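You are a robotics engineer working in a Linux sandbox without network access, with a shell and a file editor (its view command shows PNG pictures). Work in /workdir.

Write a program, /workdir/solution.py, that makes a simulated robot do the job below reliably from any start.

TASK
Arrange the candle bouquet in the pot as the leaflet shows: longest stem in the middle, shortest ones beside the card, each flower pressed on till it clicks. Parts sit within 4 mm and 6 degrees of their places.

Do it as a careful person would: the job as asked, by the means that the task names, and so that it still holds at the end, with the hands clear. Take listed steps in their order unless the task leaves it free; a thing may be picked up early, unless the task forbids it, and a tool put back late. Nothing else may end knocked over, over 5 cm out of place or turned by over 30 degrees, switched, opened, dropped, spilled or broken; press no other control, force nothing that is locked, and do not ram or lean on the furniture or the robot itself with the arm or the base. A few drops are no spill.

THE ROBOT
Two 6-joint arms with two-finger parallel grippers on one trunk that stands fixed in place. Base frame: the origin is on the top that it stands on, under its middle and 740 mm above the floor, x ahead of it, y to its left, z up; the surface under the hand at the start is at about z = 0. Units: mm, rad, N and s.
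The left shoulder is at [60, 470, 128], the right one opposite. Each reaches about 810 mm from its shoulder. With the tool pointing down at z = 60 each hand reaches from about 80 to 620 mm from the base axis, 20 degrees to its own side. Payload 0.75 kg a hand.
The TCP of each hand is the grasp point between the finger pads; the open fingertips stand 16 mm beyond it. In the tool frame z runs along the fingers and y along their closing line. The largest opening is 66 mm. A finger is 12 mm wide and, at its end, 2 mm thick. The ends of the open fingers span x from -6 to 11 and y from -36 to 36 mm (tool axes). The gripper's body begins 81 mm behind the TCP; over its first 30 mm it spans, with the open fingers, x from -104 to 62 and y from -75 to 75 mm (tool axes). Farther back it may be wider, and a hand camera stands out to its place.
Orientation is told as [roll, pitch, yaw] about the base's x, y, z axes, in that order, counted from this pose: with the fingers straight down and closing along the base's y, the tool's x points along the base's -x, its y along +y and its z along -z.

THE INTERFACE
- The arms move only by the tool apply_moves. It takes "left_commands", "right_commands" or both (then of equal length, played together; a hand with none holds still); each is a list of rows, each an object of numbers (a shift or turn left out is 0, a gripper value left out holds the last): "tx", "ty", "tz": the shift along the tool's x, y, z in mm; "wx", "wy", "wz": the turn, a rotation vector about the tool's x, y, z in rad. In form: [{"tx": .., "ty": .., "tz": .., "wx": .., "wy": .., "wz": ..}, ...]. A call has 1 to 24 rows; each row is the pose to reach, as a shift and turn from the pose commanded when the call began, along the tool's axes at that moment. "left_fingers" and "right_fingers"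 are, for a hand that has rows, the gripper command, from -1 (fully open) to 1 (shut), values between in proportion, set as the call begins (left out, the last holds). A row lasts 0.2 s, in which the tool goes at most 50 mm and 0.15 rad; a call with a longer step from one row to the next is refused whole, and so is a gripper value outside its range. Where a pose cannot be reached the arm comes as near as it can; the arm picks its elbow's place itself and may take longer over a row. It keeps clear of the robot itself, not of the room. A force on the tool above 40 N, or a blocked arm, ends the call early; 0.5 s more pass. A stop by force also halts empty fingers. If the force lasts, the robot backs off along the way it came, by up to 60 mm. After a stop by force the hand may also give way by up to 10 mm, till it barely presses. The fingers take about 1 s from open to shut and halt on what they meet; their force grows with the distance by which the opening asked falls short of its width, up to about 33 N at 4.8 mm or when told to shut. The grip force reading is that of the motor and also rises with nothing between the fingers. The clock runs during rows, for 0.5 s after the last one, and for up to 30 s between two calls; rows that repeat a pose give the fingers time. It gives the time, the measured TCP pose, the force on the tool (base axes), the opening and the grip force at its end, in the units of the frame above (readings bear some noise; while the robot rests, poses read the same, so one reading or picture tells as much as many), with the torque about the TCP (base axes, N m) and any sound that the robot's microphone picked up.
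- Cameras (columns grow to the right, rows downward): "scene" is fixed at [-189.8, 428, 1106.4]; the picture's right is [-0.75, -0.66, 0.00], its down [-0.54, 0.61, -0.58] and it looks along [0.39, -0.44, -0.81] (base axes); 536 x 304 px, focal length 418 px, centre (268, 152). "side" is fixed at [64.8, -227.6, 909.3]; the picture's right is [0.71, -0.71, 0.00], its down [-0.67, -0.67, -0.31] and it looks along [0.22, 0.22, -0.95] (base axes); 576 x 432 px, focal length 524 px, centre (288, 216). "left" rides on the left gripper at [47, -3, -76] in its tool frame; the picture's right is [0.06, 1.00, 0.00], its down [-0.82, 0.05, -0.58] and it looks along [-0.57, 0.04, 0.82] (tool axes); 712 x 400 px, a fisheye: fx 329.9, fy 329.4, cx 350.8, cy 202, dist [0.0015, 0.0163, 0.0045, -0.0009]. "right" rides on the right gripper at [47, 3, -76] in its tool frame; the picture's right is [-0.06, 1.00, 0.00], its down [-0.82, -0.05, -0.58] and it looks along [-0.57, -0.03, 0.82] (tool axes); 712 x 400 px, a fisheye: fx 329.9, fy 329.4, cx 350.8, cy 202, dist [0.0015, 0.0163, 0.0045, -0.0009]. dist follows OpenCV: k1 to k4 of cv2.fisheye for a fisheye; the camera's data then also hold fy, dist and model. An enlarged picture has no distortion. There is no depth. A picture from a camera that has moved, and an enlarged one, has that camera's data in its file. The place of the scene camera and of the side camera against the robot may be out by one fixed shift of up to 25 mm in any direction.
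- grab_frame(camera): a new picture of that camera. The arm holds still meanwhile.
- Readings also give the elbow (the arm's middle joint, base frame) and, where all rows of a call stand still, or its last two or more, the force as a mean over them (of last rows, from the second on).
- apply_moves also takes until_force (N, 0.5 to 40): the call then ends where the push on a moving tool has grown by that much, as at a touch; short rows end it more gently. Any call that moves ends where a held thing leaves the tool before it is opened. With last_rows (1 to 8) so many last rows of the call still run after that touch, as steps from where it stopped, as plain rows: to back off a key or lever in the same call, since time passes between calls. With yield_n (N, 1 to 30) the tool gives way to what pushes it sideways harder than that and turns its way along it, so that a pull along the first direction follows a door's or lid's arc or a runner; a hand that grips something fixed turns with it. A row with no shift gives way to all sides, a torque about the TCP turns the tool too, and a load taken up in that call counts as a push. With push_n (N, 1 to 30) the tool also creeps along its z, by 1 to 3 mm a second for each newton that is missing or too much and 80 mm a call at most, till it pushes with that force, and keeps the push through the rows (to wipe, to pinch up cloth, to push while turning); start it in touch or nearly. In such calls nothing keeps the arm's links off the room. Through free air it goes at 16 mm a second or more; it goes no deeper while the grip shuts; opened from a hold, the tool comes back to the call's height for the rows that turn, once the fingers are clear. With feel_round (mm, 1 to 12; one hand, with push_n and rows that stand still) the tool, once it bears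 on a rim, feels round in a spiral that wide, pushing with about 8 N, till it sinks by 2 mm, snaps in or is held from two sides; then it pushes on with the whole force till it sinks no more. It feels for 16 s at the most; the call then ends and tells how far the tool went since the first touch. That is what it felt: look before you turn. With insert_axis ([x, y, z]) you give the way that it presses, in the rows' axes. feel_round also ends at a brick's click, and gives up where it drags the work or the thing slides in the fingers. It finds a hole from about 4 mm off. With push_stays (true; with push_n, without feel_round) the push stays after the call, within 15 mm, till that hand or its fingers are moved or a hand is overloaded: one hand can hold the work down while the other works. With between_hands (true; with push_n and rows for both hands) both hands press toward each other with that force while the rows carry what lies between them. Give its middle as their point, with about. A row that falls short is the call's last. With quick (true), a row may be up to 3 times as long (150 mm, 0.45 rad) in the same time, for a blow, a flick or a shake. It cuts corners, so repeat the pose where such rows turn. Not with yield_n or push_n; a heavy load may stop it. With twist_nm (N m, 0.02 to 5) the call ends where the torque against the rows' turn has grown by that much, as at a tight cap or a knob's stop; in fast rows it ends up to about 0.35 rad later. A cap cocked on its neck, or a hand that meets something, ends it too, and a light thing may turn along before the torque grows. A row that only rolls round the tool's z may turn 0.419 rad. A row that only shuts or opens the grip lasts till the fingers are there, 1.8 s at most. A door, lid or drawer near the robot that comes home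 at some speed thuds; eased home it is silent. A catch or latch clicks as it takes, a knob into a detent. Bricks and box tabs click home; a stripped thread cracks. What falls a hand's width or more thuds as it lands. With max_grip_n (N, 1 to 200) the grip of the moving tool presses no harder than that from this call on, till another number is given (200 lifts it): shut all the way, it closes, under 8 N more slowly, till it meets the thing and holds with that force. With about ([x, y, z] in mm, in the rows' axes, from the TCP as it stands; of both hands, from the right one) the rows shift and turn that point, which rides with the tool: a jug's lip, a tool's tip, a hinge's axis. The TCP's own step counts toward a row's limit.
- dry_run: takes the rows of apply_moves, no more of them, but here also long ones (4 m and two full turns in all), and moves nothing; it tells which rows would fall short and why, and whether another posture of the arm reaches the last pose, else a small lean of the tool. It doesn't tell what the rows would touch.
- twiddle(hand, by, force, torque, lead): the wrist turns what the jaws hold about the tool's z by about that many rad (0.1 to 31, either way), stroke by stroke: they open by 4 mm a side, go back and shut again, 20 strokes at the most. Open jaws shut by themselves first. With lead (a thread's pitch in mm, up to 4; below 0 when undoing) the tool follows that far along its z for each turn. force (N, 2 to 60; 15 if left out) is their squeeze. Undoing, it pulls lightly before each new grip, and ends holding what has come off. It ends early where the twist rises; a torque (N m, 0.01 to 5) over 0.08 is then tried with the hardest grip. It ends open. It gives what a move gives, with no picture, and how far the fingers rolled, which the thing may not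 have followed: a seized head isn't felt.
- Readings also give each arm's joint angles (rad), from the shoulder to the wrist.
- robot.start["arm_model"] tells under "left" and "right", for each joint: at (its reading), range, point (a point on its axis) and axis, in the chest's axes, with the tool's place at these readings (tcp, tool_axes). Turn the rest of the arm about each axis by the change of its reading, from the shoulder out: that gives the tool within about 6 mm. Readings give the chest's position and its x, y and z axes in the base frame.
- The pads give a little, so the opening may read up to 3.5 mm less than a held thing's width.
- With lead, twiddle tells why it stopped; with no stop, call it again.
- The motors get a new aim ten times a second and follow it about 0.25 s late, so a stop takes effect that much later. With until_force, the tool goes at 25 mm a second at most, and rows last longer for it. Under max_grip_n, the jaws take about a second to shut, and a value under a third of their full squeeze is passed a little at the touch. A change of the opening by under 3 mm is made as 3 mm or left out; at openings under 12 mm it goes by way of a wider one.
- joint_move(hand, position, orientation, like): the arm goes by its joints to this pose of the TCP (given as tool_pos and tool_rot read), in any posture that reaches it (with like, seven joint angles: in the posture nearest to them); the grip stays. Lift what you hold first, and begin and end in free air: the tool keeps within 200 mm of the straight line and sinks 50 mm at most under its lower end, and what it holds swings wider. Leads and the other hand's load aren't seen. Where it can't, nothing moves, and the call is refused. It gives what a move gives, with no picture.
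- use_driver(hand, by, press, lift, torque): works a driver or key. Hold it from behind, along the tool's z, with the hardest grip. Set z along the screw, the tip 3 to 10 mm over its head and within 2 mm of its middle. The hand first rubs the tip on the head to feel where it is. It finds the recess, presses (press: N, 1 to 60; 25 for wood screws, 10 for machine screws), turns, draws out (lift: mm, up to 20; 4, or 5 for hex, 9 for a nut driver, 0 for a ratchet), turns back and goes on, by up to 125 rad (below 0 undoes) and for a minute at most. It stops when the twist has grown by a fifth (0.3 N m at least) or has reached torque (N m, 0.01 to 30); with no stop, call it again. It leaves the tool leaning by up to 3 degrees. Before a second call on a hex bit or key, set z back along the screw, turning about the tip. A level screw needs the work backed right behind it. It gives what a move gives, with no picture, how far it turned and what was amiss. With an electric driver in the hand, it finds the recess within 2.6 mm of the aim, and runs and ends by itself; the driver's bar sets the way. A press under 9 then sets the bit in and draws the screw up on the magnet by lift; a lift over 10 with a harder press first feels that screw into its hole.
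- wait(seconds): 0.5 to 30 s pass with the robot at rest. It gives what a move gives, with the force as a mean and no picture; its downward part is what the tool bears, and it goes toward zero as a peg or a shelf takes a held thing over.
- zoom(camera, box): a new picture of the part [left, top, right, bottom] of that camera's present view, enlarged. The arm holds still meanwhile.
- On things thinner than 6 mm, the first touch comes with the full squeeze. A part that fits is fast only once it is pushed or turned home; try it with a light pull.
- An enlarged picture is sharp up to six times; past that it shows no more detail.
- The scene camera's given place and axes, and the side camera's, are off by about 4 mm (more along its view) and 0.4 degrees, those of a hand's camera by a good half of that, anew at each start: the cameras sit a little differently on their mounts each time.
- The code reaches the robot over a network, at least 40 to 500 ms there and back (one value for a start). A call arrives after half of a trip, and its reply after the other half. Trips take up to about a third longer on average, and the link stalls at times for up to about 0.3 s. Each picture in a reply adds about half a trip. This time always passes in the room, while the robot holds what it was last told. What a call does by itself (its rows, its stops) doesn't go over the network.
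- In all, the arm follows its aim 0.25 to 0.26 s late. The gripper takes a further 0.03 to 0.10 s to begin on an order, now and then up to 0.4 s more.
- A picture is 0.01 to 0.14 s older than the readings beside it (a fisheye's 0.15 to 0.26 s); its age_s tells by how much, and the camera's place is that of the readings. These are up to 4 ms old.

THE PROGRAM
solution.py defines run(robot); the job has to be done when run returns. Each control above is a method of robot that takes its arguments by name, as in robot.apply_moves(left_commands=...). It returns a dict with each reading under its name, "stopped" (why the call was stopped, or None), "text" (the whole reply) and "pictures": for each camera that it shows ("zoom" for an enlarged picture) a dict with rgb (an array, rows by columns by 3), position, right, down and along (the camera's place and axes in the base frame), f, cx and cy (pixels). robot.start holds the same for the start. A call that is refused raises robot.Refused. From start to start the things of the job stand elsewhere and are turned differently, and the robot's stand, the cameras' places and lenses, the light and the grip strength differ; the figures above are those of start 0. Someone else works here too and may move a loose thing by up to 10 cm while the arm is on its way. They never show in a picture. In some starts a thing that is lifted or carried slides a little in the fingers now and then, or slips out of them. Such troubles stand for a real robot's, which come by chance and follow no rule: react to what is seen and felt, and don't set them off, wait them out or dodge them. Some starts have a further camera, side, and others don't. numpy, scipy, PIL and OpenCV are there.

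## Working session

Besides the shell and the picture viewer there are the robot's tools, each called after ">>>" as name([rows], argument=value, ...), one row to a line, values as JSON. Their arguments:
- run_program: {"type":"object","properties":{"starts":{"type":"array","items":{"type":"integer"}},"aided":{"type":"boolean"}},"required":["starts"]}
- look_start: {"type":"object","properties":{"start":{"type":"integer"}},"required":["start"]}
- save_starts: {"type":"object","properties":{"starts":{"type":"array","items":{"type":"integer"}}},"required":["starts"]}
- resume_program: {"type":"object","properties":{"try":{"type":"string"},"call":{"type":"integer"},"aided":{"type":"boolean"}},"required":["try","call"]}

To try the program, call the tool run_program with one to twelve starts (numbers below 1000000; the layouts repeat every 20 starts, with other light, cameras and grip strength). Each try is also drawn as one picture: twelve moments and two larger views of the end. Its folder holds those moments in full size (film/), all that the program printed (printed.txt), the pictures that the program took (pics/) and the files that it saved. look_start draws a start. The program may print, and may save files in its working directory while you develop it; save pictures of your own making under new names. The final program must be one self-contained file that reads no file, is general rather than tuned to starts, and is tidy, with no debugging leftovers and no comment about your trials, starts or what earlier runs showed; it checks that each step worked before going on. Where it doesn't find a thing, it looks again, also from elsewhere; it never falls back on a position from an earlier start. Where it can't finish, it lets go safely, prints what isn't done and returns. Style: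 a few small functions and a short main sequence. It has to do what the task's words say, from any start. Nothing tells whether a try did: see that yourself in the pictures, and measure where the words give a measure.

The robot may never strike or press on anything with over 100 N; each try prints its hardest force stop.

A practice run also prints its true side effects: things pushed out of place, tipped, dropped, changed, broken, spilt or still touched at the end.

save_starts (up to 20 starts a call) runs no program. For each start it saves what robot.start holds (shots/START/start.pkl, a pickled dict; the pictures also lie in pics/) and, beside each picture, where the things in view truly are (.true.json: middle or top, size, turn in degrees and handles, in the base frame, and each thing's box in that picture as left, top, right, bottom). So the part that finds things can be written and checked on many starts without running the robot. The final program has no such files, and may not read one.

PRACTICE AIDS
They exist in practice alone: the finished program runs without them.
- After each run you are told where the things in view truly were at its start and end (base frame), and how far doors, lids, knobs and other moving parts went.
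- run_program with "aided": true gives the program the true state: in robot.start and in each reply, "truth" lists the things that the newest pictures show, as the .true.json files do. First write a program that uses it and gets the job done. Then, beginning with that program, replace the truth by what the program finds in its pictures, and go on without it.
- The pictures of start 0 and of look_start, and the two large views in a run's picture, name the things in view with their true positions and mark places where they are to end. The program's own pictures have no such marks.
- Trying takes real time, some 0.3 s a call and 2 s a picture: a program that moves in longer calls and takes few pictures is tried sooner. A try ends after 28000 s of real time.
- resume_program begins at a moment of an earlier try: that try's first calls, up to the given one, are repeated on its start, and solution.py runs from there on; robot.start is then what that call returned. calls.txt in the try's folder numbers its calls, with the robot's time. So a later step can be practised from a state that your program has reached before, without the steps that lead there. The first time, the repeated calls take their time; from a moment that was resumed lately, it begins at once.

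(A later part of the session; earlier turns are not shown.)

```bash
cd /workdir && cat src/a_geometry.py src/b_kit.py src/c_arm.py
```

```text
"""Arrange the candle bouquet in the pot, in the order of the leaflet.

Both arms are calibrated on the pot and the parts are found with the hand cameras.
Each part is then carried over its place, lined up in pictures from two sides, set
in, and looked at again. Lengths are in mm; a pose is a 4 x 4 matrix.
"""
from contextlib import suppress
from copy import copy
from dataclasses import dataclass, replace
from itertools import product

import cv2
import numpy as np
from numpy.linalg import inv, norm
from scipy import ndimage
from scipy.optimize import least_squares
from scipy.sparse.csgraph import dijkstra
from scipy.spatial.distance import cdist
from scipy.spatial.transform import Rotation

RANDOM = np.random.default_rng(0)


class Trouble(Exception):
    """A step did not work."""


class NoWay(Trouble):
    """An arm cannot get to where it should."""


class Refusal(Trouble):
    """The robot did not make a move."""


# ---------------------------------------------------------------- geometry

def unit(v):
    return v / (norm(v, axis=-1, keepdims=True) + 1e-12)


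def shift(v):
    pose = np.tile(np.eye(4), np.shape(v)[:-1] + (1, 1))
    pose[..., :3, 3] = v
    return pose


def rise(height):
    return shift(np.multiply.outer(height, [0, 0, 1]))


def spin(angle, i=0, j=1):
    pose = np.tile(np.eye(4), np.shape(angle) + (1, 1))
    pose[..., i, i] = pose[..., j, j] = np.cos(angle)
    pose[..., j, i], pose[..., i, j] = np.sin(angle), -np.sin(angle)
    return pose


def pitch(angle):
    return spin(angle, 2, 0)


def twist(v):
    """The pose with this shift and rotation vector."""
    pose = shift(v[:3])
    pose[:3, :3] = cv2.Rodrigues(np.array(v[3:], float))[0]
    return pose


def untwist(pose):
    return np.concatenate([pose[..., :3, 3], Rotation.from_matrix(pose[..., :3, :3]).as_rotvec()], -1)


def carry(pose, points):
    return np.asarray(points, float) @ np.swapaxes(pose[..., :3, :3], -1, -2) + pose[..., None, :3, 3]


def pointing(origin, axis):
    """The pose at origin with its z along axis and its y level."""
    lean = np.arctan2(norm(axis[:2]), axis[2])
    return shift(origin) @ spin(np.arctan2(axis[1], axis[0])) @ pitch(lean)


def nearest_turn(pose, other):
    """pose, turned about its z to be as like other as it can."""
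    m = inv(pose) @ other
    return pose @ spin(np.arctan2(m[1, 0] - m[0, 1], m[0, 0] + m[1, 1]))


def grid(*axes):
    return np.stack(np.meshgrid(*axes, indexing='ij'), -1)


# ---------------------------------------------------------------- the kit

@dataclass(eq=False)
class Kind:
    """A sort of thing. Its origin is at its foot (the pot's: on its top), z along its axis."""
    name: str
    colour: str
    shapes: list                # (colour, convex pieces whose joint outline shows in it)
    solids: list                # (radius, z0, z1) or (half x, half y, z0, z1)
    length: float = 0
    centre: float = 0           # the height of its bulk
    turns: np.ndarray = None    # the turns about z that leave it as it is
    grasps: list = None
    ragged: tuple = (0, 0)      # the heights between which leaves or petals blur its outline


@dataclass(eq=False)
class Grasp:
    tool: np.ndarray            # in the thing's axes
    width: float
    cost: float


@dataclass(eq=False)
class Thing:
    kind: Kind
    pose: np.ndarray

    @property
    def middle(self):
        return (self.pose @ rise(self.kind.centre))[:3, 3]

    @property
    def points(self):
        return carry(self.pose, np.vstack([piece for _, pieces in self.kind.shapes for piece in pieces]))


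def lathe(*profile):
    """Points of a solid of revolution, from (radius, height) pairs."""
    a = np.linspace(0, 2 * np.pi, 36, endpoint=False)
    return np.vstack([np.c_[r * np.cos(a), r * np.sin(a), 0 * a + z] for r, z in profile])


def brick(x, y, *heights):
    return grid([-x, x], [-y, y], heights).reshape(-1, 3)


def pinches(at, tilts, depth, width, cost=0):
    """Grasps along y of the pose at, leaning by tilts (degrees) from pointing down its z."""
    return [Grasp(at @ pitch(np.pi - np.radians(tilt)) @ spin(roll) @ shift([-3.7, 0, -depth]), width,
                  cost + abs(tilt - 25) / 30) for tilt, roll in product(tilts, (0, np.pi))]


TURNS = spin(np.radians(np.arange(0, 360, 10)))


def stem(name, top):
    pieces = [lathe((2.2, 0), (3.5, 1.3), (3.5, 10), (3.5, 20), (3.5, top - 18)),
              lathe((3.5, top - 18), (8, top - 11), (8, top - 9)), lathe((2.5, top - 9), (2.5, top - 1.5), (1.6, top))]
    solids = [(3.5, 0, top), (8, top - 25, top - 9), (12, top - 19, top - 12)]
    grasps = []
    for z in range(37, top - 35, 4 if top < 100 else 12):
        grasps += pinches(rise(z), (45, 55, 65, 75, 90), 7, 7, z / 100) + pinches(rise(z), (70, 90), 12.5, 7, 1.5)
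    for z in 5, 20, top - 4:        # only for a stem that has fallen close beside something
        grasps += pinches(rise(z), range(30, 151, 30), 12.5, 7, 5)
    return Kind(name, 'green', [('green', pieces)], solids, top, top / 2, TURNS, grasps, (top - 33, top - 11.5))


def flower(name, colour, top, waist, *profile):
    radius = max(r for r, _ in profile)
    solids = [(radius, 6, profile[-1][1]), (radius - 6, 0, top)]
    grasps = pinches(rise(waist), range(0, 141, 10), 6, 2 * radius)
    return Kind(name, colour, [(colour, [lathe(*profile)])], solids, top, .44 * top, TURNS, grasps, (profile[1][1] + .3, top))


def greeting_pick():
    edges = rise(52) @ spin(np.pi / 2)
    grasps = pinches(edges, (20, 25, 30, 40, 50, 60, 75, 90), 10, 42) + pinches(edges, (60, 75, 90), 14, 42, 1)
    grasps += pinches(rise(54), range(0, 81, 20), 7, 4)
    shapes = [('white', [brick(21, 2, 39, 64)]), ('stick', [np.r_[brick(4, 1, 0), brick(5, 2, 1, 39)]])]
    return Kind('greeting pick', 'white', shapes, [(21, 2, 39, 64), (5, 2, 0, 39)], 64, 52, TURNS[::18], grasps)


def hole(x, y):
    return 'hole', [lathe((3.78, -1.83)) + [x, y, 0], lathe((5.4, 0)) + [x, y, 0]]


def slot(x, y):
    return 'hole', [brick(5.3, 2.3, -1.3) + [x, y, 0], brick(6.6, 3.6, 0) + [x, y, 0]]


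LONG, MEDIUM, SHORT = stem('long stem', 160), stem('medium stem', 122), stem('short stem', 84)
PEONY = flower('peony', 'pink', 39, 19, (11.2, 0), (22.2, 8.8), (23.1, 14), (23.3, 20), (22.1, 26), (20.3, 30))
TULIP = flower('tulip', 'purple', 45, 18, (10.2, 0), (15.9, 10.1), (16.6, 17), (16.5, 24), (15.4, 31), (12.2, 38))
ROSE = flower('rose', 'yellow', 37, 17, (10.6, 0), (18.2, 9.5), (19, 15), (19.1, 21), (18, 27), (17.5, 29.3))
FLOWERS, CARD = (PEONY, TULIP, ROSE), greeting_pick()
HOLES = [(LONG, PEONY, 0, 4), (MEDIUM, TULIP, 34, 32), (MEDIUM, TULIP, -34, 32),
         (SHORT, ROSE, 38, -20), (SHORT, ROSE, -38, -20)]
SLOT, DEPTH, SHORT_BY, PEG, POT_TOP = (0, -46), 30, 8, 9, 75
POT_BODY = Kind('pot', 'clay', [('clay', [lathe((61.9, -72.6), (62, -3.3), (58.7, 0))])], [(62, -POT_TOP, 0)])
POT = Kind('pot', 'clay', POT_BODY.shapes + [slot(*SLOT)] + [hole(x, y) for *_, x, y in HOLES], POT_BODY.solids)
BLOCK = Kind('block', 'wood', [('wood', [brick(85, 55, 0, 26)])], [(89, 59, 0, 28)], 28, 14)
# The parts in the leaflet's order, each with its place in the pot's axes.
PLACES = [Thing(stem, shift([x, y, -DEPTH])) for stem, _, x, y in HOLES]
PLACES += [Thing(flower, shift([x, y, stem.length - DEPTH - PEG])) for stem, flower, x, y in HOLES]
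PLACES += [Thing(CARD, shift([*SLOT, -DEPTH]))]
STEM_UNDER, TALL = dict(zip(PLACES[5:10], PLACES)), PLACES[5:8]
# The pot is turned by these stems, gripped low. It then turns about a point TRAIL behind its middle.
HANDLES, LOW_GRASPS, TRAIL = PLACES[1:3], pinches(rise(46), (45, 55, 65, 75), 7, 7), 66
# The parts as the kit holds them, in the block's axes.
SEATS = [Thing(kind, shift([x, y, 6]) @ spin(np.pi / 2)) for kind, x, y in
         [(LONG, 60, 30), (MEDIUM, 0, 28), (MEDIUM, 60, -28), (SHORT, -60, 28), (SHORT, 0, -28), (CARD, -60, -28)]]


def distance(thing, points):
    """How far the points are from the thing's surface."""
    back = inv(thing.pose).astype(np.float32)
    x, y, z = (back[:3, :3] @ points.reshape(-1, 3).T.astype(np.float32) + back[:3, 3:])
    radial, result = np.sqrt(x * x + y * y), np.inf
    for *half, z0, z1 in thing.kind.solids:
        side = radial - half[0] if len(half) == 1 else np.maximum(abs(x) - half[0], abs(y) - half[1])
        end = np.maximum(z0 - z, z - z1)
        corner = np.sqrt(side * side + end * end)
        result = np.minimum(result, np.where((side > 0) & (end > 0), corner, np.maximum(side, end)))
    return result.reshape(points.shape[:-1])


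# ---------------------------------------------------------------- an arm

SIDES = {'left': -1, 'right': 1}
LOWEST = np.array([-3.0, -1.75, 0.5, -2.95, -1.75, -2.95])     # a straighter elbow may flip over
HIGHEST = np.array([3.0, 1.17, 3.0, 2.95, 2.1, 2.95])
SAG = np.array([0, 16, 6, 0, 2, 0]) / 1e3               # how far the joints rest beyond their command
FRICTION = np.array([3, 13, 5, 3.5, 3.5, 3.5]) / 1e3    # how far they trail it
# The spread of what calibration finds: joint zeros, base, wrist give, camera place and turn.
SPREAD = np.r_[np.radians([1, 1, 1, 3, 3, 3]), 6, 6, 6, np.radians([.4, .4]), 2, 2, 2, np.radians([.3] * 3)]
DOWNWARD = np.diag([-1., 1, -1])
REST = np.array([.35, -.3, 1.5, 0, 1.8, -1.2])         # out of the way, with the table in view
OPEN, SPARE = 66, 16                                    # the widest opening; by how much it exceeds a part


def links(side, q):
    """The poses of the elbow, the wrist and the tool at joint angles q."""
    q = np.moveaxis(q, -1, 0)
    elbow = shift([60, -470 * side, 128]) @ spin(side * q[0]) @ pitch(q[1]) @ shift([60, 0, 300]) @ pitch(q[2])
    wrist = elbow @ rise(300) @ spin(side * q[3])
    return elbow, wrist, wrist @ pitch(q[4]) @ spin(side * q[5]) @ rise(199.8)


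def joints(side, tool, near):
    """The joint angles for a tool pose, with the wrist turned over if that is nearer to near."""
    x, y, z = np.moveaxis(tool[..., :3, 3] - 199.8 * tool[..., :3, 2] - [60, -470 * side, 128], -1, 0)
    upper, crook, heading = np.hypot(60, 300), np.arctan2(60, 300), np.arctan2(y, x)
    bend = np.arccos(np.clip((x * x + y * y + z * z - upper ** 2 - 300 ** 2) / (600 * upper), -1, 1))
    lift = np.arctan2(np.hypot(x, y), z) - np.arctan2(300 * np.sin(bend), upper + 300 * np.cos(bend))
    m = pitch(-lift - bend) @ spin(-heading) @ tool
    q = np.stack([side * heading, lift - crook, bend + crook, side * np.arctan2(m[..., 1, 2], m[..., 0, 2]),
                  np.arccos(np.clip(m[..., 2, 2], -1, 1)), side * np.arctan2(m[..., 2, 1], -m[..., 2, 0])], -1)
    over = q * [1, 1, 1, 1, -1, 1] - np.pi * np.sign(q) * [0, 0, 0, 1, 0, 1]
    here, there = (norm(v - near, axis=-1) + 9 * (slack(v) < 0) for v in (q, over))
    return np.where((there < here)[..., None], over, q)


def slack(q):
    """How far the joints are from their limits."""
    return np.minimum(q - LOWEST, HIGHEST - q).min(-1)


def hand_balls(gap):
    """Balls (x, y, z, radius) that fill the hand, in the tool's axes."""
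    balls = [(-1.5, y, -86, 23) for y in range(-57, 58, 19)]
    balls += [(-80, 0, -111, 37), (-45, 0, -108, 24), (47, 0, -81, 16), (28, 0, -81, 14),
              (-9, 0, -125, 38), (-9, 0, -160, 38), (0, 0, -200, 44)]
    for z in (15.3, 10, 4, -3, -11, -21, -33, -46, -60):
        radius = min(1 + .2 * (16.5 - z), 14)
        x0, x1 = np.interp(z, [-72, -47, 16.5], [-22, -29, -1.2]), np.interp(z, [-72, -48, -33, 16.5], [22, 29, 19.5, 8.7])
        balls += [(x, s * (gap / 2 + radius), z, radius) for x in np.linspace(x0 + .8 * radius, x1 - .8 * radius, 3)
                  for s in (-1, 1)]
    return np.array(balls)


def lens(picture):
    pose = shift(picture['position'])
    pose[:3, :3] = np.c_[picture['right'], picture['down'], picture['along']]
    return pose


class Arm:
    def __init__(self, robot, hand, readings):
        self.robot, self.hand, self.side, self.readings = robot, hand, SIDES[hand], readings
        self.camera = robot.start['pictures'][hand]
        self.mount = inv(self.reading()) @ lens(self.camera)
        self.calibration, self.bias = np.zeros(len(SPREAD)), np.zeros(6)
        self.command, self.opening = self.q - SAG, OPEN
        self.load = None        # the thing held, with its pose in the tool's axes
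        self.width = 0          # of what the fingers hold
        self.white = None       # the camera's colour cast

    def read(self, name):
        return self.readings[f'{self.hand}_{name}']

    def reading(self):
        pose = shift(self.read('tool_pos'))
        pose[:3, :3] = Rotation.from_euler('xyz', self.read('tool_rot')).as_matrix() @ DOWNWARD
        return pose

    @property
    def q(self):
        return joints(self.side, self.reading(), np.delete(self.read('joint angles'), 2))

    def play(self, q, calibration):
        """By how much the joints truly stand beyond their readings q."""
        _, wrist, tool = links(self.side, q)
        torque = np.cross(.095 * tool[..., :3, 2] - .008 * tool[..., :3, 0], [0, 0, -8.8])
        play = np.zeros(q.shape) + calibration[:6]
        play[..., 3] += (.0105 + calibration[9]) * (torque * wrist[..., :3, 2]).sum(-1) * self.side
        play[..., 4] += (.0105 + calibration[10]) * (torque * wrist[..., :3, 1]).sum(-1)
        return play

    def tool(self, q=None):
        """The true pose of the tool, now or at joint readings q."""
        q = self.q if q is None else q
        return shift(self.calibration[6:9]) @ links(self.side, q + self.play(q, self.calibration))[2]

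    def eye(self, q):
        """The true pose of the camera at joint readings q."""
        return self.tool(q) @ shift(self.calibration[11:14]) @ self.mount @ twist(np.r_[0, 0, 0, self.calibration[14:]])

    def solve(self, tool, near=None):
        """The joint readings at which the tool truly has this pose."""
        q = joints(self.side, shift(-self.calibration[6:9]) @ tool, self.command if near is None else near)
        return q - self.play(q - self.calibration[:6], self.calibration)

    def balls(self, q, gap, load=None):
        """Centres and radii of balls that fill the forearm, the hand and its load."""
        balls = hand_balls(gap)
        for *half, z0, z1 in load.kind.solids if load else ():
            radius = max(half)
            ends = min(z0 + radius, (z0 + z1) / 2), max(z1 - radius, (z0 + z1) / 2)
            centres = (load.pose @ rise(np.linspace(*ends, int((ends[1] - ends[0]) / 12) + 1)))[:, :3, 3]
            balls = np.r_[balls, np.c_[centres, [radius] * len(centres)]]
        elbow, _, tool = shift(self.calibration[6:9]) @ np.array(links(self.side, q + self.play(q, self.calibration)))
        forearm = carry(elbow, np.outer(range(0, 300, 50), [0, 0, 1]))
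        return np.concatenate([forearm, carry(tool, balls[:, :3])], -2), np.r_[[42] * 6, balls[:, 3]]

    def body(self):
        """The balls (x, y, z, radius) that fill the forearm and the hand now."""
        centres, radii = self.balls(self.q[None], self.read('finger_gap'))
        return np.c_[centres[0], radii]
```

```bash
cd /workdir && cat src/d_move.py src/e_plan.py
```

```text
    def call(self, control, **arguments):
        """Run a control of the robot; a stop or a refusal is a trouble."""
        try:
            reply = getattr(self.robot, control)(**arguments)
        except self.robot.Refused as refusal:
            raise Refusal(f'refused: {refusal}')
        self.readings.update(reply)
        self.readings['clicked'] |= 'snap' in str(reply.get('heard'))
        if reply.get('stopped'):
            self.command = self.q - SAG
            raise Trouble(reply['stopped'])
        return reply

    def swing(self, q, halvings=4):
        """Go straight in joint space; what the robot refuses as a whole, in halves."""
        pose = links(self.side, q - SAG)[2]
        try:
            self.call('joint_move', hand=self.hand, position=pose[:3, 3].tolist(), like=np.insert(q - SAG, 2, 0).tolist(),
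                      orientation=Rotation.from_matrix(pose[:3, :3] @ DOWNWARD).as_euler('xyz').tolist())
        except Refusal:
            if not halvings:
                raise
            for goal in (self.q + q) / 2, q:
                self.swing(goal, halvings - 1)
        self.command = q - SAG
        if norm((self.tool() - self.tool(q))[:3, 3]) > 40:
            raise Trouble(f'the {self.hand} arm has not arrived')

    def glide(self, way, step, rest=0, **options):
        """Command the joint angles of way in turn, in rows of about step mm."""
        start, commands = inv(links(self.side, self.command)[2]), [self.command]
        for q in way:
            move = untwist(inv(links(self.side, commands[-1])[2]) @ links(self.side, q)[2])
            count = max(norm(move[:3]), 300 * norm(move[3:])) / step
            commands += list(np.linspace(commands[-1], q, int(min(count, 20 / len(way) - 1)) + 2)[1:])
        rows = [dict(zip(('tx', 'ty', 'tz', 'wx', 'wy', 'wz'), untwist(start @ pose).tolist()))
                for pose in links(self.side, np.array(commands[1:] + commands[-1:] * rest))[2]]
        self.call('apply_moves', **{f'{self.hand}_commands': rows, f'{self.hand}_fingers': 1 - 2 * self.opening / OPEN},
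                  **options)
        self.command = commands[-1]

    def grip(self, opening):
        self.opening = opening
        self.glide([self.command], 1, rest=3)

    def holds(self):
        return max(self.width - 6, .5) < self.read('finger_gap') < self.width + 4

    def reach(self, tool):
        q = self.solve(tool)
        if slack(q) < -.04:
            raise Trouble('out of reach')
        return q

    def slide(self, tool, step=10):
        """Go straight to a pose nearby, leading each joint by its friction."""
        now = self.tool()
        move = untwist(inv(now) @ tool)
        way = np.array([self.reach(now @ twist(move * share)) for share in (.25, .5, .75, 1)])
        self.glide(way - SAG + self.bias + np.clip(way[-1] - self.q, -FRICTION, FRICTION), step, rest=2)

    def settle(self, tool, back, tolerance=1., tries=3):
        """Come to a pose from a little way back, so that every joint arrives moving."""
        q = self.reach(tool)
        run = q - self.solve(shift(back) @ tool, q)
        run = np.sign(run) * np.maximum(abs(run), 2.5 * FRICTION)
        for _ in range(tries):
            self.glide([q - run - SAG + self.bias, q - SAG + self.bias + np.sign(run) * FRICTION], 8, rest=2)
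            if norm((self.tool()[:3, 3] - tool[:3, 3]) * [1, 1, .5]) < tolerance:
                return
            self.bias = np.clip(self.bias + .5 * (q - self.q), -FRICTION, FRICTION)

    def creep(self, tool):
        """Come to a pose close by without first going back, by urging on the joints that fall short."""
        self.slide(tool, 3)
        for _ in range(10):
            if norm((self.tool()[:3, 3] - tool[:3, 3]) * [1, 1, .4]) < .7:
                return
            self.glide([self.command + .7 * (self.reach(tool) - self.q)], 2, rest=1)

    def lower(self, tool, force, step=5):
        """Sink to a pose, holding the line, till there, bearing with force or clicked; tell what height is left."""
        for _ in range(40):
            height = self.tool()[2, 3] - tool[2, 3]
            if height < 1 or self.read('force')[2] > force or self.readings['clicked']:
                break
            level, below = self.reach(rise(height) @ tool), self.reach(rise(max(height - step, 0)) @ tool)
            self.glide([self.command + .6 * (level - self.q) + below - level], 2)
        return height

    def feel(self):
        """Feel round for a hole while pressing lightly down. The robot stops the call once the tool has sunk."""
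        with suppress(Trouble):
            self.glide([self.command], 1, rest=1, push_n=8, feel_round=4, insert_axis=(-self.reading()[2, :3]).tolist())
        self.command = self.q


# ---------------------------------------------------------------- planning

class Room:
    """What the arms have to keep clear of."""

    def __init__(self, robot):
        self.readings = dict(robot.start, clicked=False)
        self.arms = [Arm(robot, hand, self.readings) for hand in SIDES]
        self.calibrated = False
        self.pot = None
        self.home = None        # where the pot stood, if it has been turned since
        self.loose = []
        self.placed = {}        # for each of the PLACES that is filled, the part in it
        self.unseen = 190       # the height up to which anything may stand, till the table has been seen
        self.far = 440          # the table is free of the leaflet up to this x
        self.left = 360         # and of the next kit up to this y
        self.setbacks = 0       # the troubles since a part was last placed
        self.tried = []         # the arms that have gone for a part since then

    def other(self, arm):
        return self.arms[arm is self.arms[0]]

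    def things(self, but=None):
        return [thing for thing in [self.pot, *self.placed.values(), *self.loose] if thing and thing is not but]

    def held(self):
        return [Thing(arm.load.kind, arm.tool() @ arm.load.pose) for arm in self.arms if arm.load]

    def extend(self, things):
        """The leaflet stands somewhere beyond these things."""
        self.far = max(self.far, *(thing.points[:, 0].max() + 10 for thing in things))

    def space(self, points, things):
        """The free space round points. The table and the block count as lower for fingertips, which may touch them."""
        x, y, z = np.moveaxis(points.astype(np.float32), -1, 0)
        top = np.minimum.reduce([z - self.unseen] + [distance(thing, points) for thing in things if thing.kind is BLOCK])
        table, trunk = np.maximum(top + 3, np.minimum(3 * top + 6, 9)), np.hypot(x, y)
        leaflet, next_kit = .8 * (self.far - x) + .58 * z, np.maximum(self.left - y, z - 100)
        free = [table, leaflet, next_kit, x + 150, 640 - x, 620 - abs(y), trunk - 28, np.maximum(trunk - 58, z - 70)]
        return np.minimum.reduce(free + [distance(thing, points) for thing in things if thing.kind is not BLOCK])

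    def clearance(self, arm, q, gap, things, load=None):
        centres, radii = arm.balls(q, gap, load)
        return (self.space(centres, things) - radii).min(-1)

    def apart(self, arm, q, other_q):
        """How far the arm at q is from the other arm at other_q."""
        other = self.other(arm)
        (a, ra), (b, rb) = arm.balls(q, arm.opening, arm.load), other.balls(other_q[None], other.opening, other.load)
        a, ra, b, rb = a[:, ra > 5], ra[ra > 5], b[0, rb > 5], rb[rb > 5]
        square = (a * a).sum(-1)[..., None] + (b * b).sum(-1) - 2 * a @ b.T
        return (np.sqrt(abs(square)) - ra[:, None] - rb).min((1, 2))

    def safety(self, arm, q):
        free = self.clearance(arm, q, arm.read('finger_gap'), self.things(), arm.load)
        return np.minimum(free, self.apart(arm, q, self.other(arm).q) - 20)


def passable(room, arm, a, b, margins, wide):
    """Whether the way from joint angles a to b is clear by wide; near its ends it may be as tight as they are."""
    ends = arm.balls(np.linspace(a, b, 5), OPEN)[0]
    length = norm(np.diff(ends, axis=0), axis=-1).max(-1).sum()
    share = np.linspace(0, 1, int(length / 20) + 3)[1:-1]
    need = np.minimum(margins[0] + .1 * length * share, margins[1] + .1 * length * (1 - share)) - 3
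    for part in (slice(1, None, 3), slice(None)):
        if len(share[part]) and (room.safety(arm, a + np.outer(share[part], b - a)) < np.minimum(need[part], wide)).any():
            return False
    return True


def scatter(arm, ends):
    """Joint angles round the ends of a way: raised, drawn back, folded towards the rest pose, with the wrist turned."""
    tools, (up, back, inward, fold, unwind, stir) = arm.tool(ends), RANDOM.random((6, 45, 2, 1)) ** 1.5
    home = unit(([60, -470 * arm.side, 0] - tools[:, :3, 3]) * [1, 1, 0])
    q = arm.solve(shift(up * [0, 0, 280] - 100 * back * tools[:, :3, 2] + 220 * inward * home) @ tools, ends)
    wrist = np.arange(6) > 2
    q += fold * np.where(wrist, unwind, 1) * (REST - q) + wrist * stir * RANDOM.normal(0, .7, q.shape)
    return np.r_[[REST], q[slack(q) > 0]]


def detour(room, arm, goal, wide):
    """A short way to goal that is clear by wide; or None."""
    ends = np.array([arm.q, goal])
    nodes = scatter(arm, ends)
    nodes = np.r_[ends, nodes[room.safety(arm, nodes) > wide]]
    margin, free = room.safety(arm, nodes), set()
    tight = np.r_[0, 0, 80 / np.minimum(margin[2:], 150)]
    cost = norm((nodes[:, None] - nodes) * [1, 1, 1, .3, .4, .2], axis=-1) * (2 + tight + tight[:, None]) + .8
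    for _ in range(200):
        following, legs = dijkstra(cost, indices=1, return_predecessors=True)[1], [(0, 0)]
        if following[0] < 0:
            break
        while legs[-1][1] != 1:
            legs.append((legs[-1][1], following[legs[-1][1]]))
        for i, j in legs[1:]:
            if (i, j) not in free and not passable(room, arm, nodes[i], nodes[j], margin[[i, j]], wide):
                cost[i, j] = cost[j, i] = np.inf
                break
            free.add((i, j))
        else:
            return [nodes[j] for _, j in legs[1:]]


def travel(room, arm, *goals):
    """Go to one of the goals (joint angles), by as wide a way as can be found."""
    for wide, goal in product((40, 40, 28, 28, 18, 18, 18, 12, 12, 12), goals):
        way = detour(room, arm, goal, wide)
        if way:
            for q in way:
                arm.swing(q)
            return
    raise NoWay(f'no free way for the {arm.hand} arm')


def park(room, arm):
    if abs(arm.q - REST).max() > .1:
        travel(room, arm, REST)
    if not arm.load and arm.opening < OPEN:
        arm.grip(OPEN)


def rate(room, arm, part, pose, grasps):
    """For each grasp and turn, by what margin the arm can come, hold the part at pose, and go."""
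    tools = pose @ part.kind.turns @ np.array([grasp.tool for grasp in grasps])[:, None]
    widths = np.array([grasp.width for grasp in grasps])
    q = arm.solve(tools, np.zeros(6))
    stages = [(arm.solve(tools @ rise(-d), q), SPARE) for d in (0, 20, 45)]
    stages += [(arm.solve(rise(d) @ tools, q), 0) for d in (20, 45)]
    free = np.min([np.minimum(60 * slack(v) + 2, 40 * (abs(v[..., 4]) - .1)) for v, _ in stages], 0)
    free[np.max([abs(v - q).max(-1) for v, _ in stages], 0) > .7] = -9
    limber = free.clip(0, 30) / 20
    for (v, spare), width in product(stages, np.unique(widths)):
        live = (free > 0) & (widths == width)[:, None]
        free[live] = np.minimum(free[live], room.clearance(arm, v[live], width + spare, room.things(but=part)))
    free[free > 0] = np.minimum(free[free > 0], room.apart(arm, stages[2][0][free > 0], REST) - 45)
    roomy = free.copy()
    for height in 40, 90:
        v = arm.solve(rise(height) @ tools[free > 0] @ rise(-45), q[free > 0])
        roomy[free > 0] = np.minimum(roomy[free > 0], room.clearance(arm, v, widths.min() + SPARE, room.things(but=part)))
    own = []
    for grasp in grasps:
        balls = hand_balls(grasp.width + SPARE)
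        own.append((distance(Thing(part.kind, inv(grasp.tool)), balls[:, :3]) - balls[:, 3]).min())
    return np.minimum(free, np.clip(np.add(own, 3), -9, 7)[:, None]) + roomy.clip(0, 30) / 10 + limber - 1


@dataclass(eq=False)
class Move:
    """One arm takes the part in this grasp, for a place in the bouquet or else for a spot on the table."""
    merit: float
    arm: Arm
    part: Thing
    grasp: Grasp
    place: Thing = None
    spot: np.ndarray = None


def best_move(room, part, goal):
    moves, grasps = [], part.kind.grasps
    for arm in room.arms:
        pick, put = (rate(room, arm, part, pose, grasps) for pose in (part.pose, goal))
        for grasp, turn, margin in zip(grasps, pick.argmax(1), np.minimum(pick.max(1), put.max(1))):
            merit = margin - grasp.cost - 3 * max(3 - margin, 0) - 9 * (margin < 0) - min(2 * room.tried.count(arm), 4)
            moves.append(Move(merit, arm, part, replace(grasp, tool=part.kind.turns[turn] @ grasp.tool)))
    return max(moves, key=lambda move: move.merit)


def free_spots(room, kind, count):
    """Poses in which a part may be put down on the open table."""
    points = RANDOM.uniform([120, -250, 0], [400, 200, 0], (300, 3))
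    free = np.minimum.reduce([distance(thing, points) for thing in room.things()] + [norm(points, axis=1) - 70])
    points = points[np.argsort(-np.minimum(free, 60 + kind.length / 3) - RANDOM.random(300))[:count]]
    lying = rise(min(kind.solids[0][:-2]) + 2) @ spin(np.pi / 2, 1, 2) @ rise(-kind.centre)
    return [shift(point) @ (rise(1) if kind in FLOWERS and i % 2 else spin(RANDOM.uniform(0, 7)) @ lying)
            for i, point in enumerate(points)]


def release_pose(room, place):
    """Where a part is let go: a flower pressed home, the others just short of the floor of their hole."""
    return room.pot.pose @ place.pose @ rise(0 if place in STEM_UNDER else SHORT_BY)


def plan(room, part, place):
    """Bring the part to its place, or first to a spot on the table where it can be taken better."""
    goal = release_pose(room, place)
    best = replace(best_move(room, part, goal), place=place)
    for spot in free_spots(room, part.kind, 16) if best.merit < 1 else ():
        first = best_move(room, part, spot)
        merit = min(first.merit, best_move(room, Thing(part.kind, spot), goal).merit) - 2
        if merit > best.merit:
            best = replace(first, merit=merit, spot=spot)
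    return best


def slot_merit(room):
    """How well a hand can put the card in with the pot as it stands, best of all straight from where the card is."""
    goal, card = release_pose(room, PLACES[-1]), next(thing for thing in room.loose if thing.kind is CARD)
    return max(best_move(room, card, goal).merit, *(rate(room, arm, card, goal, CARD.grasps).max() - 4 for arm in room.arms))


def home_merit(room):
    """Above zero if the pot is as good as back where it stood."""
    off = untwist(inv(room.home) @ room.pot.pose)
    return 6 - max(norm(off[:2]) / 6, np.degrees(abs(off[5])) / 3)


def pulled(room, handle, angle):
    """The room as it will be once the pot is pulled round by the stem in this place."""
    pivot, after = room.pot.pose @ shift(-TRAIL * unit(handle.pose[:3, 3] * [1, 1, 0])), copy(room)
    after.pot, after.placed = copy(room.pot), {place: copy(part) for place, part in room.placed.items()}
    move_pot(after, pivot @ spin(angle) @ inv(pivot) @ room.pot.pose)
    return after


def plan_turn(room, merit_of):
    """The grip on a stem, and the angle by which to pull the pot round, that lead to the best merit."""
    options, now = [], merit_of(room)
    for handle, angle in product(HANDLES, np.radians(range(-90, 91, 10))):
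        stem, stages = room.placed[handle], [pulled(room, handle, share * angle) for share in (0, .8, 1.05)]
        merit = min(map(merit_of, stages[1:])) - abs(angle)
        elbowroom = min(room.space(carry(stage.pot.pose, lathe((62, -55))), room.loose).min() for stage in stages[1:])
        for arm in room.arms if merit > now and elbowroom > 14 else ():
            free = np.min([rate(stage, arm, part, nearest_turn(part.pose, stem.pose), LOW_GRASPS)
                           for stage in stages for part in [stage.placed[handle]]], 0)
            i, turn = np.unravel_index(free.argmax(), free.shape)
            grasp = replace(LOW_GRASPS[i], tool=TURNS[turn] @ LOW_GRASPS[i].tool)
            if free.max() > 2:
                options.append((Move(merit + min(2 * free.max() - 8, free.max() / 2), arm, stem, grasp, handle), angle))
    if not options:
        raise Trouble('the pot cannot be turned')
    return max(options, key=lambda option: option[0].merit)
```

```bash
cd /workdir && cat src/f_see.py src/g_pot.py
```

```text
# ---------------------------------------------------------------- seeing

# From which hue to which (degrees), and how strong.
COLOURS = {'clay': (14, 31.3, .6), 'wood': (31.3, 42.5, .45), 'yellow': (41, 68, .8), 'green': (70, 150, .4),
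           'purple': (-130, -34, .3), 'pink': (-42, 16, .36), 'print': (-20, 22, .3), 'stick': (27, 44, .45),
           'leaf': (58, 150, .25)}


def tones(rgb):
    """Two colour differences and the brightness, all as logarithms."""
    r, g, b = np.moveaxis(np.log(cv2.GaussianBlur(rgb.astype(np.float32), (0, 0), .8) + 6), -1, 0)
    return np.dstack([r - (g + b) / 2, .866 * (g - b), np.maximum(np.maximum(r, g), b)])


def table_tone(rgb):
    tone = tones(rgb).reshape(-1, 3)
    grey = tone[(norm(tone[:, :2], axis=1) < .25) & (tone[:, 2] > np.percentile(tone[:, 2], 90) - .8)]
    return np.median(grey, 0)


def ramp(x, low, high):
    return np.clip((x - low) / (high - low), 0, 1)


def likeness(tone, colour):
    """How much these tones, taken against the table's, look like the colour."""
    strength, light = np.hypot(tone[..., 0], tone[..., 1]), tone[..., 2]
    if colour == 'hole':
        return -light / .6
    if colour == 'dark':
        return ramp(light, -.55, -.7) * (1 - likeness(tone, 'green'))
    if colour == 'table':
        return (strength < .2) & (abs(light) < .35)
    if colour == 'white':                   # brighter than the table, or warmer, in the glow of the block or the pot
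        plain = np.clip(1.2 + 2.5 * light, .3, 2.7) + ramp(tone[..., 0], .08, .16)
        return np.maximum(ramp(strength, .48, .36) * plain, 1.5 * likeness(tone, 'print'))
    hue, (low, high, usual) = np.degrees(np.arctan2(tone[..., 1], tone[..., 0])), COLOURS[colour]
    if colour in ('green', 'yellow'):       # in the pot's glow a stem turns dark olive, and a rose deep orange
        low = low - (28 * ramp(light, -.5, -.9) if colour == 'green' else 6 * ramp(strength, .7, .9))
    shade = np.clip(1.2 - 1.5 * light, .6, 2) if colour == 'stick' else 1
    return ramp(np.minimum(hue - low, high - hue), -1.5, 1.5) * ramp(strength / usual, .2, .9) * shade


def pixels(camera, x, y, z):
    """Where points, given in the camera's axes, are in its picture."""
    if camera.get('model') == 'fisheye':
        off = np.hypot(x, y) + 1e-9
        angle = np.arctan2(off, z)
        z = off / (angle * np.polyval([*camera['dist'][::-1], 1], angle * angle) + 1e-9)
    return np.stack([camera['cx'] + camera['f'] * x / z, camera['cy'] + camera.get('fy', camera['f']) * y / z], -1)


class View:
    """A picture from a hand camera: the whole frame, or enlarged round some points."""

    def __init__(self, room, arm, points=None):
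        arm.call('wait', seconds=.5)
        self.room, self.arm, self.q = room, arm, arm.q
        self.hands = np.vstack([each.body() for each in room.arms])
        self.other_tool = room.other(arm).tool()
        if points is None:
            self.camera = arm.call('grab_frame', camera=arm.hand)['pictures'][arm.hand]
        else:
            spots = pixels(arm.camera, *carry(inv(arm.eye(self.q)), points).T)
            size = np.array(arm.camera['rgb'].shape[1::-1])
            half = np.clip(np.ptp(spots, axis=0).max() / 2 + 25, 50, 195)
            centre = np.clip((spots.min(0) + spots.max(0)) / 2, half, size - half)
            box = np.r_[centre - half, centre + half].astype(int).tolist()
            self.camera = arm.call('zoom', camera=arm.hand, box=box)['pictures']['zoom']
        rgb = self.camera.pop('rgb')
        if arm.white is None:
            arm.white = table_tone(rgb)
        self.tone = (tones(rgb) - arm.white).astype(np.float32)
        self.offset = inv(arm.reading() @ arm.mount) @ lens(self.camera)
        self.place()

    def place(self):
        self.pose = self.arm.eye(self.q) @ self.offset

    def project(self, points):
        return pixels(self.camera, *np.moveaxis(carry(inv(self.pose), points), -1, 0))

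    def shows(self, spots):
        return ((spots > 2) & (spots < np.array(self.tone.shape[1::-1]) - 3)).all(-1)

    def sample(self, spots):
        spots = spots.astype(np.float32)
        return cv2.remap(self.tone, spots[..., 0], spots[..., 1], cv2.INTER_LINEAR, borderMode=cv2.BORDER_REPLICATE)


def outline(view, pose, pieces, is_hole):
    """Points on the outline of convex pieces, or of a hole through them, with their normals in the picture."""
    hulls = []
    for piece in pieces:
        piece = carry(pose, piece)
        ring = piece[cv2.convexHull(view.project(piece).astype(np.float32), returnPoints=False)[:, 0]]
        corners = view.project(ring)
        sides = np.roll(corners, -1, 0) - corners
        arc = np.r_[0, np.cumsum(norm(sides, axis=1))]
        marks = np.linspace(0, arc[-1], int(np.clip(arc[-1] / 10, 16, 120)), endpoint=False)
        points = np.stack([np.interp(marks, arc, np.r_[v, v[0]]) for v in ring.T], 1)
        normals = unit(sides[:, ::-1] * [1, -1])
        hulls.append((points, normals[np.searchsorted(arc, marks, 'right') - 1], normals, (normals * corners).sum(1)))
    kept = []
    for hull in hulls:
        spots, keep = view.project(hull[0]), np.ones(len(hull[0]), bool)
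        for other in hulls:
            if other is not hull:
                outside = (spots @ other[2].T - other[3]).max(1)
                keep &= outside < 0 if is_hole else outside > 2
        kept.append(np.c_[hull[0], hull[1]][keep & view.shows(spots)])
    return np.split(np.vstack(kept), [3], 1)


def screened(points, eyes, balls, things, colour=None):
    """Whether the points are hidden from the eyes by balls or things, or stand before a thing of their colour."""
    way, steps = unit(eyes - points)[..., None, :], np.arange(-128, 130, 5)
    rays, offsets = points[..., None, :] + way * steps[:, None], balls[:, :3] - points[..., None, :]
    along, reach = (offsets * way).sum(-1), norm(eyes - points, axis=-1)[..., None] - balls[:, 3] - 10
    hidden = ((along > 0) & (along < reach) & ((offsets ** 2).sum(-1) - along ** 2 < (balls[:, 3] + 2.5) ** 2)).any(-1)
    for thing in things:
        hidden |= (distance(thing, rays if thing.kind.colour == colour else rays[..., steps > 3, :]) < 1).any(-1)
    return hidden


def others(room, thing):
    """All that is known in the room, but for the thing itself."""
    things = room.things() + room.held()
    alike = [other for other in things if other.kind.name == thing.kind.name]
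    itself = min(alike, key=lambda other: norm(other.middle - thing.middle), default=None)
    return [other for other in things if other is not itself]


def edges(view, pose, kind, reach, things):
    """The outline points in plain sight, their normals in the picture, how far out the edge lies (nan: none), their weight."""
    found = []
    for colour, pieces in kind.shapes:
        points, normals = outline(view, pose, pieces, colour == 'hole')
        plain = ~screened(points, view.pose[:3, 3], view.hands, things, colour)
        points, normals = points[plain], normals[plain]
        if not len(points):
            continue
        steps = np.arange(-26.5, 27) * reach / 20
        scale = view.camera['f'] / carry(inv(view.pose), points)[:, 2:]
        tone = view.sample(view.project(points)[:, None] + (steps * scale)[..., None] * normals[:, None])
        total = np.cumsum(likeness(tone, colour), 1)
        contrast = (2 * total[:, 6:47] - total[:, :41] - total[:, 12:53]) / 6
        best = (contrast * (1 - .3 * np.linspace(-1, 1, 41) ** 2)).argmax(1)
        out = np.where(contrast.max(1) > .4, (best - 20) * reach / 20, np.nan)
        ragged = np.searchsorted(kind.ragged, carry(inv(pose), points)[:, 2]) == 1
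        found.append(np.c_[points, normals, out, np.where(ragged, .05, 1)])
    return np.vstack(found + [np.zeros((0, 7))])


def fit(thing, views, spread, pivot=0, shake=.05, reaches=(8, 5, 3, 2, 1.5)):
    """The thing's pose that brings its outline onto the edges in the views; the share and number of points that match.

    spread tells how far it may be off: sideways, up, in tilt and in turn, about the point pivot up its axis.
    shake tells how far each camera may be off, and the views are corrected by what is found.
    """
    centre, things = (thing.pose @ rise(pivot))[:3, 3], others(views[0].room, thing)
    prior = 1 / np.r_[np.repeat(spread, [2, 1, 2, 1]), [shake] * 2 * len(views)] ** 2
    total, pose = np.zeros(len(prior)), thing.pose
    for reach in reaches:
        rows, gaps, weights, shown = [], [], [], np.zeros(2)
        for i, view in enumerate(views):
            found = edges(view, pose, thing.kind, reach, things)
            shown += len(found), found[:, 6].sum()
            points, normals, out, weight = np.split(found[np.isfinite(found[:, 5])], [3, 5, 6], 1)
            local = carry(inv(view.pose), points)
            across = np.c_[normals, -(normals * local[:, :2]).sum(1) / local[:, 2]] @ view.pose[:3, :3].T
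            rows.append(np.c_[across, np.cross(points - centre - total[:3], across), np.kron(np.eye(len(views))[i], normals)])
            gaps.append(out[:, 0])
            weights.append(weight[:, 0])
        rows, gaps, weights, step = np.vstack(rows), np.concatenate(gaps), np.concatenate(weights), np.zeros(len(prior))
        for scale in (reach, reach / 2, reach / 4, reach / 4):
            trust = rows.T * weights / (1 + weights ** .5 * ((gaps - rows @ step) / scale) ** 2) ** 2
            step = np.linalg.solve(trust @ rows + np.diag(prior), trust @ gaps - prior * total)
        total += step
        pose = shift(centre) @ twist(total[:6]) @ shift(-centre) @ thing.pose
        for view, nudge in zip(views, step[6:].reshape(-1, 2)):
            view.pose = view.pose @ shift(np.r_[-nudge, 0])
    matched = weights @ np.exp(-weights ** .5 * (1.5 * (gaps - rows @ step) / reach) ** 2)
    return pose, matched / (shown[1] + 1e-9) * min(shown[0] / 30, 1), matched


def sight(room, arm, eyes, thing):
    """The share of the thing that stands out plainly for this arm's camera, from each of the eyes."""
    points = thing.points[np.searchsorted(thing.kind.ragged, Thing(thing.kind, np.eye(4)).points[:, 2]) != 1]
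    points = points[::len(points) // 30 + 1]
    return 1 - screened(points, eyes[:, None], room.other(arm).body(), others(room, thing), thing.kind.colour).mean(1)


def crowding(heading, other):
    """The cost of two views that look along nearly the same line, and so tell little of depth."""
    return -np.log(np.sin(heading - other) ** 2 + .03)


def turn_to(room, arm, points, slopes, known=(), things=(), closest=160, roll=.6):
    """Point the arm's camera at the points, from above by slopes (degrees), with the things in sight.

    It looks across the known views; a first view leaves room for a second one across it.
    """
    middle, count = (points.min(0) + points.max(0)) / 2, 4000
    closest = max(closest, 2.2 * norm(points - middle, axis=1).max())
    away, heading = closest + 250 * RANDOM.random(count) ** 2, RANDOM.uniform(0, 2 * np.pi, count)
    eyes = shift(middle) @ spin(heading) @ pitch(np.radians(90 + RANDOM.uniform(*slopes, count))) @ rise(-away)
    tools = eyes @ spin(RANDOM.normal(0, roll, count)) @ pitch(RANDOM.uniform(.35, .5, count)) @ shift(-arm.mount[:3, 3])
    q = arm.solve(tools)
    cost = (away - closest) / 200 + .08 * norm(q - arm.q, axis=1)
    good = np.flatnonzero((slack(q) > .15) & (abs(q[:, 4]) > .3) & (tools[:, 2, 3] > 75))
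    margin = room.safety(arm, q[good])
    cost[good] -= np.minimum(margin, 50) / 50
    good = good[margin > 18][np.argsort(cost[good[margin > 18]])]
    good = np.concatenate([good[heading[good] // .2 == sector][:16] for sector in range(32)])
    q, heading, cost = q[good], heading[good], cost[good]
    cost -= 4 * sum(sight(room, arm, eyes[good, :3, 3], thing) for thing in things)
    if known:
        cost += np.max([crowding(heading, np.arctan2(*(middle - pose[:3, 3])[1::-1])) for pose in known], 0)
    else:
        cost += (cost + crowding(heading[:, None], heading)).min(1, initial=99)
    travel(room, arm, *q[np.argsort(cost)[:5]])


def corners(thing, inset=0):
    """Points round a thing."""
    rings = [lathe((max(half) - inset, z0 + inset), (max(half) - inset, z1 - inset)) for *half, z0, z1 in thing.kind.solids]
    return carry(thing.pose, np.vstack(rings)[::6])


def look(room, arm, things, slopes, known=(), frame=None):
    """An enlarged view of the things, or of the points frame, from a new place."""
    frame = np.vstack([corners(thing) for thing in things]) if frame is None else frame
    turn_to(room, arm, frame, slopes, known, things)
    return View(room, arm, frame)


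def best_fit(things, views, *spread, **options):
    """The best of some guesses, fitted to the views, and its match. A slim thing must not win by being hidden."""
    poses, results = [view.pose for view in views], []
    for thing in things:
        pose, match, count = fit(thing, views, *spread, **options)
        results.append((match if thing.kind in FLOWERS else match * count, Thing(thing.kind, pose), match))
        for view, pose in zip(views, poses):
            view.pose = pose
    return max(results, key=lambda result: result[0])[1:]
# ---------------------------------------------------------------- finding the pot, and calibrating on it

SWEEP = [(230, 150), (380, 170), (330, 20), (380, -50), (330, -210), (140, -120)]
TABLE = grid(np.arange(0, 541, 4), np.arange(-360, 361, 4), np.arange(2, 180, 4)).astype(np.float32)


def sweep(room):
    """Whole frames of the table from above, from many sides, taken by empty hands."""
    views, arms = [], [arm for arm in room.arms if not arm.load]
    for x, y in SWEEP:
        arm = arms[0 if y > 0 else -1]
        park(room, room.other(arm))
        for slopes in (45, 60), (60, 85):
            with suppress(NoWay):
                turn_to(room, arm, np.array([[x, y, 40]]), slopes, [view.pose for view in views[-2:]], closest=270)
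                views.append(View(room, arm))
    park(room, arm)
    return views


def fit_body(pose, view):
    return fit(Thing(POT_BODY, pose), [view], [30, 30, .05, .001], -30, reaches=(60, 40, 25, 15, 8, 5))[:2]


def move_pot(room, pose):
    for thing in room.placed.values():
        thing.pose = pose @ inv(room.pot.pose) @ thing.pose
    room.pot = room.pot or Thing(POT, pose)
    room.pot.pose = pose


def find_pot(room, views):
    """The pot stands where most views show clay, turned so that its holes fall on dark spots."""
    points = TABLE[:, :, 13]
    votes = sum(likeness(view.sample(spots), 'clay') * view.shows(spots)
                for view in views for spots in [view.project(points)])
    votes = ndimage.gaussian_filter(votes, 8)
    pose, darkness = shift([*points.reshape(-1, 3)[votes.argmax(), :2], POT_TOP]), 0
    turns = spin(np.radians(np.arange(0, 360, 2)))
    for view in views:
        seen, match = fit_body(pose, view)
        light = view.sample(view.project(carry(seen @ turns, [[x, y, -1] for *_, x, y in HOLES + [SLOT]])))[..., 2]
        darkness = darkness + (np.median(light) - light).clip(0, .6).sum(1) * (match > .4)
    pose = pose @ turns[ndimage.gaussian_filter1d(darkness, 1.5, mode='wrap').argmax()]
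    pot, _ = best_fit([Thing(POT, pose)], views, [9, .01, 1e-4, .05], shake=2, reaches=(25, 12, 8, 6, 5))
    if not darkness.any():
        raise Trouble('the pot is not to be seen')
    move_pot(room, pot.pose)


def adjust(room, sightings):
    """Fit the pot's place and both arms' calibrations to all sightings of the pot."""
    def misfit(x):
        room.pot.pose = shift([*x[:2], POT_TOP]) @ spin(x[2])
        gaps = [x[3:]]
        for arm, values in zip(room.arms, x[3:].reshape(2, -1)):
            arm.calibration = values * SPREAD
            if sightings[arm]:
                q, seen = map(np.array, zip(*sightings[arm]))
                gaps += list(untwist(inv(room.pot.pose) @ arm.eye(q) @ seen) / np.repeat([.7, .0035], 3))
        return np.concatenate(gaps)

    start = np.r_[untwist(room.pot.pose)[[0, 1, 5]], np.ravel([arm.calibration / SPREAD for arm in room.arms])]
    misfit(least_squares(misfit, start, loss='soft_l1', f_scale=2, ftol=1e-4).x)


def calibrate(room, sightings, slopes, count):
    """Add about count sightings of the pot for each arm."""
    for arm in room.arms:
        park(room, room.other(arm))
        seen = sightings[arm]
        wanted, eyes = len(seen) + count, [arm.eye(q) for q, _ in seen]
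        for _ in range(2 * count):
            turn_to(room, arm, corners(room.pot), slopes, eyes, [room.pot], roll=1.)
            pose, match = fit_body(room.pot.pose, View(room, arm))
            limit = max(80 / (1 + len(seen)), 16)
            if match < .2 or norm((pose - room.pot.pose)[:3, 3]) > limit:
                raise Trouble('the pot is not where it was')
            view = View(room, arm, corners(Thing(POT, pose)))
            eyes.append(view.pose)
            turned = [Thing(POT, pose @ spin(angle)) for angle in (-.12, 0, .12)]
            pot, match = best_fit(turned, [view], [9, 9, .1, .1], reaches=(6, 4, 3, 2, 1.5))
            if match > .5 and norm(untwist(inv(room.pot.pose) @ pot.pose)[3:]) < limit / 300:
                seen.append((view.q, view.offset @ inv(view.pose) @ pot.pose))
                adjust(room, sightings)
            if len(seen) == wanted:
                break
        if len(seen) < 3:
            raise Trouble(f'the {arm.hand} camera does not make out the pot')
```

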